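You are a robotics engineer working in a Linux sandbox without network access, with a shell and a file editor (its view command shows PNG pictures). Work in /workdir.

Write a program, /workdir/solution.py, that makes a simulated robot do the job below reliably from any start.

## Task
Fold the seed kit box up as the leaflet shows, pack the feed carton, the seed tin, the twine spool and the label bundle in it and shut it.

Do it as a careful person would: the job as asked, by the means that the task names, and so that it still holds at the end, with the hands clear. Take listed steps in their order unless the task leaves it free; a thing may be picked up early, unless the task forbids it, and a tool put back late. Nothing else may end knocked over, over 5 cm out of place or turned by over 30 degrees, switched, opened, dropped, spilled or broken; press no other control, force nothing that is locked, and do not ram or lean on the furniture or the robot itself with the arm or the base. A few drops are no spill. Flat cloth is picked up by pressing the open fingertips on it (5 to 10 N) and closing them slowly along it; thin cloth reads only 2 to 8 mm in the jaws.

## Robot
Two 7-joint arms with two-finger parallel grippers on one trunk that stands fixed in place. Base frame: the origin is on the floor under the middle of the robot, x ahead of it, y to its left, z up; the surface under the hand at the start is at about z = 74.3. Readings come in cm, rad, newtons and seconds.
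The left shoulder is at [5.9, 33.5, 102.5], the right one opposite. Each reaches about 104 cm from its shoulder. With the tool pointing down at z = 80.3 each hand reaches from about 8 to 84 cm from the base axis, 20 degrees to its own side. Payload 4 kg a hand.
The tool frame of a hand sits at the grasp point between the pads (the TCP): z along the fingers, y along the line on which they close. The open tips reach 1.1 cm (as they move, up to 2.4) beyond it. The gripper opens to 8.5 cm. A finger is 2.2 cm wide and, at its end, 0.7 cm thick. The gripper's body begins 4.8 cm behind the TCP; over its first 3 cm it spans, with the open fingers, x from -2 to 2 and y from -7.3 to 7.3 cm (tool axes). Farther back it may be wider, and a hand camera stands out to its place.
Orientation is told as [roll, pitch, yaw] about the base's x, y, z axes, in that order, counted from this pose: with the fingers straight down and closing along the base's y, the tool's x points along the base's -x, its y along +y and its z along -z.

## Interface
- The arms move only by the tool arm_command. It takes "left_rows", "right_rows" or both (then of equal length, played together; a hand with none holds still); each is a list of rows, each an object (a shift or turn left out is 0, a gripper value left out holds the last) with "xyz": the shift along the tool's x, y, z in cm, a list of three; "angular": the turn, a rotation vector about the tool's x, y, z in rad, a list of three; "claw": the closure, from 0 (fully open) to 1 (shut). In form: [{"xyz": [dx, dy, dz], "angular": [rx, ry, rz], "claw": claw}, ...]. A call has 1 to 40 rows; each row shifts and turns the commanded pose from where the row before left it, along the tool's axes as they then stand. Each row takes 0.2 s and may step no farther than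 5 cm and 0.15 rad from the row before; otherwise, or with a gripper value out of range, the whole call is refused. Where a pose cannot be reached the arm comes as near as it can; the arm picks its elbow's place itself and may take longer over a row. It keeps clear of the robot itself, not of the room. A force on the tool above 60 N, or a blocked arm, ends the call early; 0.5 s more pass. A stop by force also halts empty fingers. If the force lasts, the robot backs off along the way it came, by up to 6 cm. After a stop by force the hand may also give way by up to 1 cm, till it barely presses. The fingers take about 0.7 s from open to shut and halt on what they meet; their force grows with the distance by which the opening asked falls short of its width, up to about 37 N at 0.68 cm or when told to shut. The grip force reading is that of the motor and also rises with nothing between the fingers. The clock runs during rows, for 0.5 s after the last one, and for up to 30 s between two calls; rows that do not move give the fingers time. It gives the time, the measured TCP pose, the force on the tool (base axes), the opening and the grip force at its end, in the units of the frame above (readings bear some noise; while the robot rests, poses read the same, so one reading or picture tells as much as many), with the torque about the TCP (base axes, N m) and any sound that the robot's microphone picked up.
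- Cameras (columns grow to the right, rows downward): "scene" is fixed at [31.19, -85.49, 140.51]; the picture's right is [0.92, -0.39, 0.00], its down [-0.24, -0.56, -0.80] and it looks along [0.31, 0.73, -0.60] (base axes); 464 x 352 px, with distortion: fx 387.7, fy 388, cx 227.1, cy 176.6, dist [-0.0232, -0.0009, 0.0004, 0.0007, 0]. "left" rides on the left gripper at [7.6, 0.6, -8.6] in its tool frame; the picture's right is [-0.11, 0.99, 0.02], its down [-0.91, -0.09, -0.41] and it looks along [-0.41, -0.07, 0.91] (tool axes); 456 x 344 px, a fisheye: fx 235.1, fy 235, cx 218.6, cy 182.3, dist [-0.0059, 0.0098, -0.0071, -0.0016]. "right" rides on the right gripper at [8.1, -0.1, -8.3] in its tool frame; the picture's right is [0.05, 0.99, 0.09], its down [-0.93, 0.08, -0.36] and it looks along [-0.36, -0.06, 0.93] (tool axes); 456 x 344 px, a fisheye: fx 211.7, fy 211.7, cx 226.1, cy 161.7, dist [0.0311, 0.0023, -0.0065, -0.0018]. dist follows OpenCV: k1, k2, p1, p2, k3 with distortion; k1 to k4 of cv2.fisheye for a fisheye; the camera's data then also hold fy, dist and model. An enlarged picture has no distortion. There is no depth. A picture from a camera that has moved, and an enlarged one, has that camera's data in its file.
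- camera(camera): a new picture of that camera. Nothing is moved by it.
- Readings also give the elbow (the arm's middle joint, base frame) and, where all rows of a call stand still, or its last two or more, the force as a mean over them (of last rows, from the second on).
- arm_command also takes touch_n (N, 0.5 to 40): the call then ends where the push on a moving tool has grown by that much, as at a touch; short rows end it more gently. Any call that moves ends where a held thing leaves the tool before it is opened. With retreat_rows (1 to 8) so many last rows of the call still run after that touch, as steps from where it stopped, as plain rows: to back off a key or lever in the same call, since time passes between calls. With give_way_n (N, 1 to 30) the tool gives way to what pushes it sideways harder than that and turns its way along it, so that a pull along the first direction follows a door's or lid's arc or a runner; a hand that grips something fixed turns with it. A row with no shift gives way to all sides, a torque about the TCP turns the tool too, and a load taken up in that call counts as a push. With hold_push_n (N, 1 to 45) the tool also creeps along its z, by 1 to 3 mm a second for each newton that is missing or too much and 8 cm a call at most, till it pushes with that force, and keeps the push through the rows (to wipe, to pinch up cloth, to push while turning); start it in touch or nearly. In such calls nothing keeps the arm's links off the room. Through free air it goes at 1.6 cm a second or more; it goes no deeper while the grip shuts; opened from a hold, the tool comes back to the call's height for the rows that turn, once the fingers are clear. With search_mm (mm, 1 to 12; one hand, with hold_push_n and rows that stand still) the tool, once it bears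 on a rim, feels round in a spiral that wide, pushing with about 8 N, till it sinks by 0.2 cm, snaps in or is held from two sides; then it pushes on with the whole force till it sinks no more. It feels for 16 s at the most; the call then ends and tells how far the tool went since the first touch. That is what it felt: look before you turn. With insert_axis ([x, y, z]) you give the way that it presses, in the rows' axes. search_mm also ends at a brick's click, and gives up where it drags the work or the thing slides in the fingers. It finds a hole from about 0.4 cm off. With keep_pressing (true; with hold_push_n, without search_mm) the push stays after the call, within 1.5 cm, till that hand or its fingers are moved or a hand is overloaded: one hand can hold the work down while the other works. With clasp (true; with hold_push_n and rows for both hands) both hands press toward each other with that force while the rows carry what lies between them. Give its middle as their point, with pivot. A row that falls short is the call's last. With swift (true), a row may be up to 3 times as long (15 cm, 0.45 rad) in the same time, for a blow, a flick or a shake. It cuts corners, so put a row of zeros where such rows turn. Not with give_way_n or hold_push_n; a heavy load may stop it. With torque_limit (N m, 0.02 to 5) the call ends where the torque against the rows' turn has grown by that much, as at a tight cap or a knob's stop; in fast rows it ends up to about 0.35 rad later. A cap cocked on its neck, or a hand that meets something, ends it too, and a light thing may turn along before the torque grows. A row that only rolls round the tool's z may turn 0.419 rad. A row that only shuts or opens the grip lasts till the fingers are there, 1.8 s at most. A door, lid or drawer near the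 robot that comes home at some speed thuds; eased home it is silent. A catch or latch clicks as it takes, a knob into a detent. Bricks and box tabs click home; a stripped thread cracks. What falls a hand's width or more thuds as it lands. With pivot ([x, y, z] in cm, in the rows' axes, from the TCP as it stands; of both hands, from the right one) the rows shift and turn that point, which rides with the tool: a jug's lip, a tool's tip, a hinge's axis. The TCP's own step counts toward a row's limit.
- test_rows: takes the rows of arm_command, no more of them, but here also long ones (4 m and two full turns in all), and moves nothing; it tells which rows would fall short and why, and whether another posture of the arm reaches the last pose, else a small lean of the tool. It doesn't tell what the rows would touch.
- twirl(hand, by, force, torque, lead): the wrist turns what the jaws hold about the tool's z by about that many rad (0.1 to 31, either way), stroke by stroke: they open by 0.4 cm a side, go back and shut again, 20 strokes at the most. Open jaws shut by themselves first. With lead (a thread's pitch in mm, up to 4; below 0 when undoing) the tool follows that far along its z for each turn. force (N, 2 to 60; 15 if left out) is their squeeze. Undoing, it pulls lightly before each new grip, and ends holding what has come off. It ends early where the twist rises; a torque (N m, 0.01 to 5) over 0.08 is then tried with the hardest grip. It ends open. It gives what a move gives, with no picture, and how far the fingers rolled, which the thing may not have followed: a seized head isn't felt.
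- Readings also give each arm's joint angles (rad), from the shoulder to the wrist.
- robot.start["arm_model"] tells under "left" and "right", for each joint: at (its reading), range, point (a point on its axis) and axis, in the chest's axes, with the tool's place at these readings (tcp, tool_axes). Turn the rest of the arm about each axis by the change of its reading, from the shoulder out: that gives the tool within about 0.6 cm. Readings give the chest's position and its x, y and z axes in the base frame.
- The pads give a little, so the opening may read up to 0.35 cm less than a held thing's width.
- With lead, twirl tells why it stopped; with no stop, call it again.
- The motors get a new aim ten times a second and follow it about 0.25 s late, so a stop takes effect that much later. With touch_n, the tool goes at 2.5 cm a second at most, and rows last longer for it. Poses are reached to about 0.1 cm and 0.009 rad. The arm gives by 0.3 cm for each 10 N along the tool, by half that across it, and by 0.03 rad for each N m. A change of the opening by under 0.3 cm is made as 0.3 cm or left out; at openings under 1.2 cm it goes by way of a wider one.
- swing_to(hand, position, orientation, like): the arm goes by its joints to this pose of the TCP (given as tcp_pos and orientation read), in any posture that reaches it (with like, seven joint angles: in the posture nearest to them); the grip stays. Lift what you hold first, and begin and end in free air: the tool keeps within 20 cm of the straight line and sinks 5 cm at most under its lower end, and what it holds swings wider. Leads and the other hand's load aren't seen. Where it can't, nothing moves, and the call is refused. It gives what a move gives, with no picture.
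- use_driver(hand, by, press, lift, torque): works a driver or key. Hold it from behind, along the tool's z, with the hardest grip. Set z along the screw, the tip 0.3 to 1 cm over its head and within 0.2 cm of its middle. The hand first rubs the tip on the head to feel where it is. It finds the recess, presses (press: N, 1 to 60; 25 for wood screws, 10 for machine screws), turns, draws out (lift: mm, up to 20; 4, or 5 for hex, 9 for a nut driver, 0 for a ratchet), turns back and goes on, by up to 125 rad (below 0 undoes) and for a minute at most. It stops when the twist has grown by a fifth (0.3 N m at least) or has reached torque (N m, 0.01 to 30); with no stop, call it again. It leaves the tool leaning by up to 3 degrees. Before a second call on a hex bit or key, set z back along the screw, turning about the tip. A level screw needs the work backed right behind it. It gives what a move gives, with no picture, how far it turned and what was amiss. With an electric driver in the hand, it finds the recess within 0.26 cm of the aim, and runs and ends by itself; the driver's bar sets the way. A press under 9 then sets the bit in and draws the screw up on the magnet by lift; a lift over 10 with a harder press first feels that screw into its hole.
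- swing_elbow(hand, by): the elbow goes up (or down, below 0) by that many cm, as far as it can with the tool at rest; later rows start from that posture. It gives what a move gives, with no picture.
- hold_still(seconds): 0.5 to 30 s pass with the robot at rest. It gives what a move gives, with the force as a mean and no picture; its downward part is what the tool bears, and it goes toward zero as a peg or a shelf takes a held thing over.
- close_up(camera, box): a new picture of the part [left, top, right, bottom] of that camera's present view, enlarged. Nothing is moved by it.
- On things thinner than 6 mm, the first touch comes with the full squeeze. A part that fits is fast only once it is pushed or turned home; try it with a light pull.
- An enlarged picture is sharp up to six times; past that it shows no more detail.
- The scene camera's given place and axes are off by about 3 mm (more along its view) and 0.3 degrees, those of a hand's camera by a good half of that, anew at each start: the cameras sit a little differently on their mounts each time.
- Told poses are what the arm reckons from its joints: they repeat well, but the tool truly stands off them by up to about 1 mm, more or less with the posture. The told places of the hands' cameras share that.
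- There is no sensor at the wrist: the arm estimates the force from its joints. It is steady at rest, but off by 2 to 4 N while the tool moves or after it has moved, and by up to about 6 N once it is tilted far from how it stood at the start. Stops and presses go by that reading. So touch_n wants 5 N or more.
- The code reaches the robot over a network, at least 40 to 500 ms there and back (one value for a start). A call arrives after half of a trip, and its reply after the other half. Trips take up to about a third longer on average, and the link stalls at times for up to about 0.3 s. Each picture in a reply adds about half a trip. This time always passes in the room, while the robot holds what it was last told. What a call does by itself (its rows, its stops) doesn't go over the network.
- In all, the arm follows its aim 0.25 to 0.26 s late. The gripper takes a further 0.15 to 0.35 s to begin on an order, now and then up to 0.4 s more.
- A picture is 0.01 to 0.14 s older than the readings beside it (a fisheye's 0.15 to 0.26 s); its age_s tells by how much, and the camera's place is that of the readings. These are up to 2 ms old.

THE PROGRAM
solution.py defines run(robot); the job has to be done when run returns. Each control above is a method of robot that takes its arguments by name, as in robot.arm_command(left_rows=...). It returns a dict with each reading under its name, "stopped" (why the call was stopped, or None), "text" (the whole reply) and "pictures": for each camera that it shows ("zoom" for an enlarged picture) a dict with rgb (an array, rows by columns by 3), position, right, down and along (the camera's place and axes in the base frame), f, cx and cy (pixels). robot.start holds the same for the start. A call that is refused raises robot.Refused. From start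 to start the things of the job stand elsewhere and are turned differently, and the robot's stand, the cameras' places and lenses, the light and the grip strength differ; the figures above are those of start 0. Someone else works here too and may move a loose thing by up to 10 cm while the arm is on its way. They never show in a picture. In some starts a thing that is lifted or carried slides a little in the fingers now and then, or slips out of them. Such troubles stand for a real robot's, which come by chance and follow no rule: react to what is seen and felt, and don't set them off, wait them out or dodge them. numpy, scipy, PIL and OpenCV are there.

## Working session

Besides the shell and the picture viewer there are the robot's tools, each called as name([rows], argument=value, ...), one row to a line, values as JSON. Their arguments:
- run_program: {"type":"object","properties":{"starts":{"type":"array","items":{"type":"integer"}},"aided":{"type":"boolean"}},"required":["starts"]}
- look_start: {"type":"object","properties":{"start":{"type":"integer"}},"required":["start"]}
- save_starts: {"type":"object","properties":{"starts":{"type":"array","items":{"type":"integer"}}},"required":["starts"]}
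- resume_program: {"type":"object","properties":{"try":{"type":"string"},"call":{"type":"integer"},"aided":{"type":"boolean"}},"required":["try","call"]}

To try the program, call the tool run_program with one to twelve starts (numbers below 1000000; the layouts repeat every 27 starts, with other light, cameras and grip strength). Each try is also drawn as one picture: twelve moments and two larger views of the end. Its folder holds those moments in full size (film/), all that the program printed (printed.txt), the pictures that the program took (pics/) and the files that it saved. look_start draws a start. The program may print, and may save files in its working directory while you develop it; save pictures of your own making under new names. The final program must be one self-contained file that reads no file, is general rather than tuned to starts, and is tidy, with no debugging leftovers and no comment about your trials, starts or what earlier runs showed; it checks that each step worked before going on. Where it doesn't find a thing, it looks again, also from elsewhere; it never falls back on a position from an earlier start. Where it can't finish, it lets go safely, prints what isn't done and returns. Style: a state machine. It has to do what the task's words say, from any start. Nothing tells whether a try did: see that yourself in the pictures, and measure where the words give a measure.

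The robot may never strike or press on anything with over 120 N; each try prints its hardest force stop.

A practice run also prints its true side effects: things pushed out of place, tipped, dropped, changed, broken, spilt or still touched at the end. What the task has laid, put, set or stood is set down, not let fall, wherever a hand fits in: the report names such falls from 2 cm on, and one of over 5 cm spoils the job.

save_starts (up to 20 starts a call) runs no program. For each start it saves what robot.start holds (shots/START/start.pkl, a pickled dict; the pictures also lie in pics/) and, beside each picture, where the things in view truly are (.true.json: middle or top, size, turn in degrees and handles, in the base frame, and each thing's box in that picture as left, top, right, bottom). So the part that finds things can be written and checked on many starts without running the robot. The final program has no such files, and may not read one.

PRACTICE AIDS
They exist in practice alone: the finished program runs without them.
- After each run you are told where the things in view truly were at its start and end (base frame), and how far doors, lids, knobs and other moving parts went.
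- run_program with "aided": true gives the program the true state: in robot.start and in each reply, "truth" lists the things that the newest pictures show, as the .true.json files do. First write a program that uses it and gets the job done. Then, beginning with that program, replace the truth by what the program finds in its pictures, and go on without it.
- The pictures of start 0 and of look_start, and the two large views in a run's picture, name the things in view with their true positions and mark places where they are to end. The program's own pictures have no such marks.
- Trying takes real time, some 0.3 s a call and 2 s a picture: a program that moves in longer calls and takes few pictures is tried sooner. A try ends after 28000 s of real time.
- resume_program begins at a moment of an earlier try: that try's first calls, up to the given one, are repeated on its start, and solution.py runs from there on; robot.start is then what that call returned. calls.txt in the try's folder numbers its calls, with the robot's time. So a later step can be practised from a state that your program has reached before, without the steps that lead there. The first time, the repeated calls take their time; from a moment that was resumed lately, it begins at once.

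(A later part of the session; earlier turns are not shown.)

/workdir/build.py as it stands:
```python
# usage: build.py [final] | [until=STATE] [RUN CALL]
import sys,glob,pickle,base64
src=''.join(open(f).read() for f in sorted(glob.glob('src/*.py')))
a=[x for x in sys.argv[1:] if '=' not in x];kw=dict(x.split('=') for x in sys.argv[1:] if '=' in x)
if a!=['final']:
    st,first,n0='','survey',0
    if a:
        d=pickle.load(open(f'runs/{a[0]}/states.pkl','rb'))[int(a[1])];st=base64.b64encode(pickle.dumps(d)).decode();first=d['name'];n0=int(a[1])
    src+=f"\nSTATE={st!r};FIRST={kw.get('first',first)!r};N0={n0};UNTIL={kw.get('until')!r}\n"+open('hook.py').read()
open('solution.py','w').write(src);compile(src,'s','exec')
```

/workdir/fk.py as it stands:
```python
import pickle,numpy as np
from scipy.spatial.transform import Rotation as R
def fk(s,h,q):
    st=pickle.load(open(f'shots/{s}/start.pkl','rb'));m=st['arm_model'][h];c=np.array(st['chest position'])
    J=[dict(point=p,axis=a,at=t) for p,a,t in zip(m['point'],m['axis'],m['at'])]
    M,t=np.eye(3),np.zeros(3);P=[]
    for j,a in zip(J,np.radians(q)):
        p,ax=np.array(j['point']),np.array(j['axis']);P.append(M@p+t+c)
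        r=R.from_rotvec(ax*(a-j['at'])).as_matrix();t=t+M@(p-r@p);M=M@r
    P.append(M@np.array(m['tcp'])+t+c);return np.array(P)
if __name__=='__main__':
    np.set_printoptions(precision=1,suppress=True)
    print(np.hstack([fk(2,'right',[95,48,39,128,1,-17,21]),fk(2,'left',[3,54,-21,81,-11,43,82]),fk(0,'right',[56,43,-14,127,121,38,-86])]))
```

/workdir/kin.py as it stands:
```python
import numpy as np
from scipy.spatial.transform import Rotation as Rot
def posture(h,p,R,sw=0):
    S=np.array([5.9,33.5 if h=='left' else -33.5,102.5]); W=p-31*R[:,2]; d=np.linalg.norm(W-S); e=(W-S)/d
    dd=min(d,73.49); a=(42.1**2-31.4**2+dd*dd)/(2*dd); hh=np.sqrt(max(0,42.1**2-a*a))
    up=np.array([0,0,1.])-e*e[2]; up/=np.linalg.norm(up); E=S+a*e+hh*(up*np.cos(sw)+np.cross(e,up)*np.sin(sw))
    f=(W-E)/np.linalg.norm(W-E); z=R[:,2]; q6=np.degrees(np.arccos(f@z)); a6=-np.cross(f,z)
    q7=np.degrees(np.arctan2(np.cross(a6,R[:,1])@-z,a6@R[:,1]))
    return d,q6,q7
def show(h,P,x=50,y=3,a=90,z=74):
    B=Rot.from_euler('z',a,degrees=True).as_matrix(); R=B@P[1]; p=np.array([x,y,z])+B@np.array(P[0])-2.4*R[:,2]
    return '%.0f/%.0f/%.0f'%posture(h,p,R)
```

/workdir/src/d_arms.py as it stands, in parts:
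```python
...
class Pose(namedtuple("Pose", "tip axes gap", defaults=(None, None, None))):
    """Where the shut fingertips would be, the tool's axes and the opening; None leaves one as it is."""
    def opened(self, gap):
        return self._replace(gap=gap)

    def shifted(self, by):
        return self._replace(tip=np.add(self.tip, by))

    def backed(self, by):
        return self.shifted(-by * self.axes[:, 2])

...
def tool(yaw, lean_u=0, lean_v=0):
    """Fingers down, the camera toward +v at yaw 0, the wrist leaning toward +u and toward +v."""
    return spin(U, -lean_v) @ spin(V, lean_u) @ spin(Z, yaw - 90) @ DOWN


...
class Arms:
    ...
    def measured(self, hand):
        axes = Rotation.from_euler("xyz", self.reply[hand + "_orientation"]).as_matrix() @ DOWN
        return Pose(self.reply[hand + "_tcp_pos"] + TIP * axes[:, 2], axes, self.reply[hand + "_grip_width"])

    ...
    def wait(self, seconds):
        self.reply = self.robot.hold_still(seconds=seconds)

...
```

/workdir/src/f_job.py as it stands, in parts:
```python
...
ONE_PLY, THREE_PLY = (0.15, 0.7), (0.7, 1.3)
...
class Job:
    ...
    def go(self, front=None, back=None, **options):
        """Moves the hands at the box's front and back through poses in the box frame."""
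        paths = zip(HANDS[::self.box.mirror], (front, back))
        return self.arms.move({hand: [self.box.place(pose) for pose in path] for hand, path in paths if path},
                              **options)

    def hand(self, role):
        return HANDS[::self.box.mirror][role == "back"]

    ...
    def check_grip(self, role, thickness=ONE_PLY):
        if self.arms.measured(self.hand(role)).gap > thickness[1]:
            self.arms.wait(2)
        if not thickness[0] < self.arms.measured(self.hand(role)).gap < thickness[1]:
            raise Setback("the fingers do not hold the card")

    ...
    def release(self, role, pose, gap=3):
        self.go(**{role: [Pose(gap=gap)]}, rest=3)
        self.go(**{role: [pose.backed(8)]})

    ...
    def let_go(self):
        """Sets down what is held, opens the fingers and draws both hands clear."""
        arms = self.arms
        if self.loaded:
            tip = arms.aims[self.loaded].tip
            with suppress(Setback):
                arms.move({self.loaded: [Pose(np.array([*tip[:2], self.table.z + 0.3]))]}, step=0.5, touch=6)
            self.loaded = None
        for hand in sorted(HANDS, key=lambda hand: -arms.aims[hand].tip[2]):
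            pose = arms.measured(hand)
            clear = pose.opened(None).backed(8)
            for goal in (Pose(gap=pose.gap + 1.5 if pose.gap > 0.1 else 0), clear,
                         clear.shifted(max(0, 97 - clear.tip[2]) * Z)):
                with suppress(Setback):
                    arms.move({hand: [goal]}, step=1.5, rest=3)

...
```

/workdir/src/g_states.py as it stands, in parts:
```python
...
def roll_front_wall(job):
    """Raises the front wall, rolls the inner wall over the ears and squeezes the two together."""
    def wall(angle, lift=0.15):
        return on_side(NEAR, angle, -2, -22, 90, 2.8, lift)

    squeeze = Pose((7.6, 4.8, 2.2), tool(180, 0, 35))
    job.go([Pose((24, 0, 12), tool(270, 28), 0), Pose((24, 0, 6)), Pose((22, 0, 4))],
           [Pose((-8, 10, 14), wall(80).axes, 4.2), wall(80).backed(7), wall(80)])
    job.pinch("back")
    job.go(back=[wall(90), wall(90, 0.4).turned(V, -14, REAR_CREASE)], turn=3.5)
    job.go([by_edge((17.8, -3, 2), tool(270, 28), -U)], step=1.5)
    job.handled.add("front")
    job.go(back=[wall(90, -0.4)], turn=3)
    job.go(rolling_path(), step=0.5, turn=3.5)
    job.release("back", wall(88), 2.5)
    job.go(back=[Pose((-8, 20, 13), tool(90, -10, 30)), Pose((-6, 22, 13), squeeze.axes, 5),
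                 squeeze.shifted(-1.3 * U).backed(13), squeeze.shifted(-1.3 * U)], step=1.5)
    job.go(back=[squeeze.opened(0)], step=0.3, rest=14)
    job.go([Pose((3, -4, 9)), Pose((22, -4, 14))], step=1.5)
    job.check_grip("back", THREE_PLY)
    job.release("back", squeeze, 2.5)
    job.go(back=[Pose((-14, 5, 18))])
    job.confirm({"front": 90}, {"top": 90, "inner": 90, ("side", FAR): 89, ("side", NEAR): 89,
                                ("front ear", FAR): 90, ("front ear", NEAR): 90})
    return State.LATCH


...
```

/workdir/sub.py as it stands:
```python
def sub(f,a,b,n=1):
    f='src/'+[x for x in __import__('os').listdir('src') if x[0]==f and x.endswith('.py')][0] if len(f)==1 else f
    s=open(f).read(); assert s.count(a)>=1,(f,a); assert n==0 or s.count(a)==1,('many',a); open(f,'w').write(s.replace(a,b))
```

View /workdir/v/m.png

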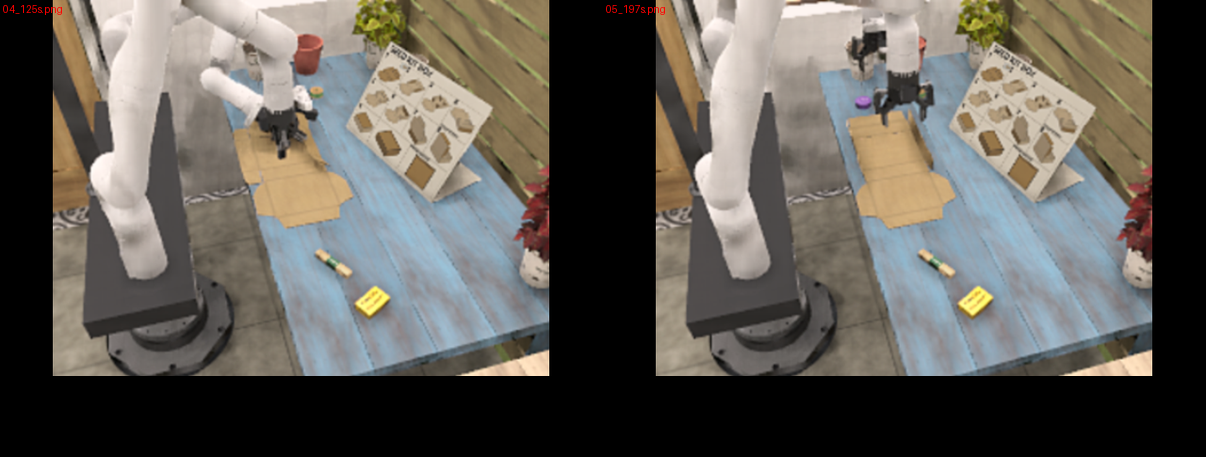

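```bash
cd /workdir && python3 - <<'E'
from sub import sub
sub('g','''    squeeze = Pose((7.6, 4.8, 2.2), tool(180, 0, 35))
''','''    near, far = Pose((6.3, 4.8, 2.2), tool(180, 0, 35)), Pose((7.1, -5, 1.2), tool(180, 0, -15))
''')
sub('g','''    job.go(back=[Pose((-8, 20, 13), tool(90, -10, 30)), Pose((-6, 22, 13), squeeze.axes, 5),
                 squeeze.shifted(-1.3 * U).backed(13), squeeze.shifted(-1.3 * U)], step=1.5)
    job.go(back=[squeeze.opened(0)], step=0.3, rest=14)
    job.go([Pose((3, -4, 9)), Pose((22, -4, 14))], step=1.5)
    job.check_grip("back", THREE_PLY)
    job.release("back", squeeze, 2.5)
    job.go(back=[Pose((-14, 5, 18))])
''','''    job.go(back=[Pose((-8, 20, 13), tool(90, -10, 30)), Pose((-6, 22, 13), near.axes, 5), near.backed(13), near],
           step=1.5)
    job.go(back=[near.shifted(1.3 * U).opened(0)], step=0.3, rest=8)
    # The tabs scrape over the base, which takes the grip of both hands.
    job.go([Pose((3, -6, 9)), far.backed(9).opened(4.6), far], step=1.5)
    job.go([far.shifted(0.5 * U).opened(0)], step=0.3, rest=12)
    job.check_grip("back", THREE_PLY)
    job.release("front", far.shifted(0.5 * U))
    job.release("back", near.shifted(1.3 * U))
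    job.go([Pose((16, -5, 18))], [Pose((-14, 8, 18))])
''')
sub('f','''        if self.arms.measured(self.hand(role)).gap > thickness[1]:
            self.arms.wait(2)
''','''        for seconds in (2, 6, 15):
            if self.arms.measured(self.hand(role)).gap > thickness[1]:
                self.arms.wait(seconds)
''')
sub('f','pose.gap + 1.5 if','pose.gap + 2.5 if')
E
python3 dry.py 0 7 5; python3 build.py 049_start5 128 until=raise_back_wall
```

```text
0 seed [57. 21.]>[64. 24.] |
7 twine[49. 35.]>[49. 36.] label[67. 27.]>[70. 29.] |
5 label[ 44. -35.]>[ 48. -39.] |
```

resume_program(try="049_start5", call=128, aided=true)

```text
start 5: the program ran to its end; ended at 425 s after 35 calls; force stops 0; side effects: none; picture: runs/050_start5/film.png
truly, at the start (base frame, cm): seed kit box middle [41.1, 0.3, 74.9], turned 166.0 degrees; feed carton middle [62.7, -40.5, 75.9], turned 142.0 degrees; seed kit box inside top [41.0, 0.2, 75.1], turned 166.0 degrees; seed tin middle [67.9, 22.8, 75.8], turned 131.0 degrees; twine spool middle [44.6, 38.9, 75.8], turned 125.0 degrees; label bundle middle [44.1, -34.9, 75.6], turned 47.0 degrees; seed kit box left lid wing middle [46.9, -23.2, 74.9], turned to 0.0 degrees (shut 90.0, open 0.0); seed kit box left back ear middle [50.5, -13.1, 74.9], turned to 0.0 degrees (shut 90.0, open 0.0); seed kit box lid middle [36.0, -20.2, 74.9], turned to 0.0 degrees (shut 90.0, open 0.0); seed kit box lid flap middle [33.7, -29.7, 74.9], turned to 0.0 degrees (shut 90.0, open 0.0); seed kit box back wall middle [38.5, -10.2, 74.9], turned to -0.0 degrees (shut 90.0, open 0.0); seed kit box wall top middle [44.4, 13.7, 74.9], turned to -0.0 degrees (shut 90.0, open 0.0); seed kit box inner wall middle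 [45.1, 16.6, 74.9], turned to -0.0 degrees (shut 90.0, open 0.0); seed kit box front wall middle [43.7, 10.8, 74.9], turned to -0.0 degrees (shut 90.0, open 0.0); seed kit box left side middle [53.0, -2.6, 74.9], turned to 0.0 degrees (shut 90.0, open 0.0); seed kit box right lid wing middle [25.0, -17.8, 74.9], turned to 0.0 degrees (shut 90.0, open 0.0)
truly, at the end (base frame, cm): seed kit box middle [49.2, 2.6, 75.0], turned -180.0 degrees; feed carton middle [62.7, -40.5, 75.9], turned 142.0 degrees; seed kit box inside top [49.2, 2.4, 75.1], turned -180.0 degrees; seed tin middle [67.9, 22.8, 75.8], turned 131.0 degrees; twine spool middle [44.6, 38.9, 75.8], turned 125.0 degrees; label bundle middle [48.4, -39.1, 75.6], turned 47.0 degrees; seed kit box wall top middle [49.1, 10.5, 80.3], turned to 87.7 degrees (shut 90.0, open 0.0); seed kit box inner wall middle [49.1, 10.1, 77.7], turned to 91.5 degrees (shut 90.0, open 0.0); seed kit box front wall middle [49.1, 10.8, 77.6], turned to 89.5 degrees (shut 90.0, open 0.0); seed kit box left front ear middle [55.9, 10.5, 77.6], turned to 89.6 degrees (shut 90.0, open 0.0); seed kit box right side middle [39.5, 2.5, 77.6], turned to 89.1 degrees (shut 90.0, open 0.0); seed kit box left side middle [58.9, 2.7, 77.6], turned to 89.1 degrees (shut 90.0, open 0.0); seed kit box lid middle [49.4, -18.5, 74.9], turned to 0.1 degrees (shut 90.0, open 0.0); seed kit box lid flap middle [49.4, -28.4, 75.0], turned to 0.0 degrees (shut 90.0, open 0.0); seed kit box right back ear middle [42.5, -5.3, 77.7], turned to 89.8 degrees (shut 90.0, open 0.0); seed kit box left back ear middle [56.0, -5.2, 77.7], turned to 89.3 degrees (shut 90.0, open 0.0)
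truly, parts that move: seed kit box left lid wing turns from 90 (shut) to 0 (open) degrees: 0 at the start, 0 to 0.1 on the way, 0.1 at the end; seed kit box left back ear turns from 90 (shut) to 0 (open) degrees: 0 at the start, -10.1 to 151.7 on the way, 89.3 at the end; seed kit box lid turns from 90 (shut) to 0 (open) degrees: 0 at the start, 0 to 0.1 on the way, 0.1 at the end; seed kit box lid flap turns from 90 (shut) to 0 (open) degrees: 0 at the start, 0 to 0 on the way, 0 at the end; seed kit box back wall turns from 90 (shut) to 0 (open) degrees: -0 at the start, -1.7 to 10.9 on the way, -0.1 at the end; seed kit box wall top turns from 90 (shut) to 0 (open) degrees: -0 at the start, -0 to 97.6 on the way, 87.7 at the end; seed kit box inner wall turns from 90 (shut) to 0 (open) degrees: -0 at the start, -0 to 109 on the way, 91.5 at the end; seed kit box front wall turns from 90 (shut) to 0 (open) degrees: -0 at the start, -0 to 90.6 on the way, 89.5 at the end
  TEXT 142 roll_front_wall:1132 stopped in row 7 (right hand): the held thing left the tool; the commanded pose is now the measured one
box [49.16  2.57 74.83] 90.49450996218076 edge [-0.08 25.5 ] feed c [-43.2 -13.2   1.1] seed t [ 20.1 -18.9   1. ] twine  [36.4  4.2  1. ] label  [-41.7   1.1   0.8]
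```

```bash
cd /workdir && cat > d.sh <<'E'
# usage: d.sh RUN FROM TO [sed-extra]
awk -v a=$2 -v b=$3 '$1>=a && $1<=b && $1!="=="' runs/$1/detail.txt | cut -d'|' -f1 | sed -E "s/ arm_ [a-z_]*//; s/  */ /g; s/\[ /[/g; $4"
E
chmod +x d.sh; ./d.sh 050_start5 140 160 's/Ls.* F([0-9])/F\1/'
```

```text
140:1129 l [4.3 -3. 2.7] F[-1 0 0] w0.0 g13 r [7.6 4.7 2.5] F[-2 -1 6] w2.05 g20 err [0.21 -0.31] -0.2 t0 F89 T88 I75 Rw1 
141:1131 l [7.1 -4.9 1.2] F[-1 0 0] w4.61 g0 r [7.6 4.7 2.5] F[-1 -2 5] w1.95 g19 err [0.31 -0.31] -0.2 t0 F89 T86 I78 Rw1 
142:1132 l [7.6 -5. 1.3] F[1 0 0] w0.93 g23 r [7.6 4.8 2.3] F[-1 -1 1] w0.93 g23 err [-0.19 -0.31] -0.2 t0 F90 T71 I109 Rw1 STOP 
143:1132 l [7.6 -5. 1.3] F[1 1 3] w0.93 g23 r [7.6 4.7 2.3] F[-1 -2 1] w0.93 g22 err [-0.19 -0.41] -0.2 t0 F90 T71 I109 Rw1 
144:1134 l [7.6 -5. 1.2] F[0 0 0] w3.04 g0 r [7.6 4.7 2.3] F[-1 -3 4] w0.93 g23 err [-0.19 -0.41] -0.2 t0 F90 T72 I108 Rw1 
145:1134 l [7.6 -7.1 9. ] F[0 0 -1] w3.04 g0 r [7.6 4.8 2.3] F[-1 -3 3] w0.96 g23 err [-0.19 -0.41] -0.2 t0 F90 T72 I108 Rw1 
146:1135 l [7.6 -7.1 8.9] F[0 1 -1] w3.04 g0 r [7.6 4.8 2.2] F[-1 -2 1] w3.04 g0 err [-0.09 -0.41] -0.2 t0 F90 T75 I104 Rw1 
147:1135 l [7.6 -7.1 8.9] F[0 1 -1] w3.04 g0 r [7.6 9.5 8.7] F[-1 -1 -2] w3.04 g0 err [-0.09 -0.41] -0.2 t0 F90 T75 I104 Rw1 
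148:1136 l [16. -5.1 18. ] F[-1 1 -2] w3.04 g0 r [-14. 8. 18.] F[0 -3 1] w3.04 g0 err [-0.09 -0.41] -0.2 t0 F90 T75 I104 Rw1 
149:1137 l [9. -0. 22.] F[0 1 1] w8.48 g0 r [-22. 0. 24.1] F[0 -1 0] w8.51 g0 err [-0.09 -0.41] -0.2 t0 F90 T75 I104 Rw1 
152:1137 l [9. -0. 22.] F[1 1 0] w8.48 g0 r [-22. 0. 24.1] F[1 -3 -1] w8.51 g0 err [-0.09 -0.41] -0.2 t0 F90 T75 I104 Rw1 
153 swin roll_front_wall:1137 l [9. -0. 22.] F[1 1 0] w8.48 g0 r [-22. 0. 24.1] F[1 -3 -1] w8.51 g0 err [-0.09 -0.41] -0.2 t0 F90 T75 I104 Rw1 
154 swin roll_front_wall:1137 l [9. -0. 22.] F[1 1 0] w8.48 g0 r [-22. 0. 24.1] F[1 -3 -1] w8.51 g0 err [-0.09 -0.41] -0.2 t0 F90 T75 I104 Rw1 
155:1146 l [7.3 0. 6. ] F[1 0 0] w0.0 g19 r [-21.9 0.5 24.1] F[1 -3 -1] w8.51 g0 err [0.06 -0.09] -0.6 t0 F90 T75 I104 Rw1 
156:1147 l [7.1 -0. 5.5] F[3 8 26] w0.0 g13 r [-21.8 0.6 24.1] F[1 -3 -1] w8.51 g0 err [0.06 -0.09] -0.6 t0 F90 T87 I92 Rw1 
157:1148 l [7.3 -0.1 9. ] F[1 0 -2] w0.0 g18 r [-21.8 0.5 24.1] F[1 -3 0] w8.51 g0 err [0.06 -0.09] -0.6 t0 F90 T88 I92 Rw1 
158:1152 l [9. -0.1 22. ] F[1 1 1] w8.51 g0 r [-22. 0. 24.1] F[1 -1 1] w8.51 g0 err [0.06 -0.09] -0.6 t0 F90 T88 I92 Rw1 
```

```bash
cd /workdir && python3 build.py
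```

```text
(no output)
```

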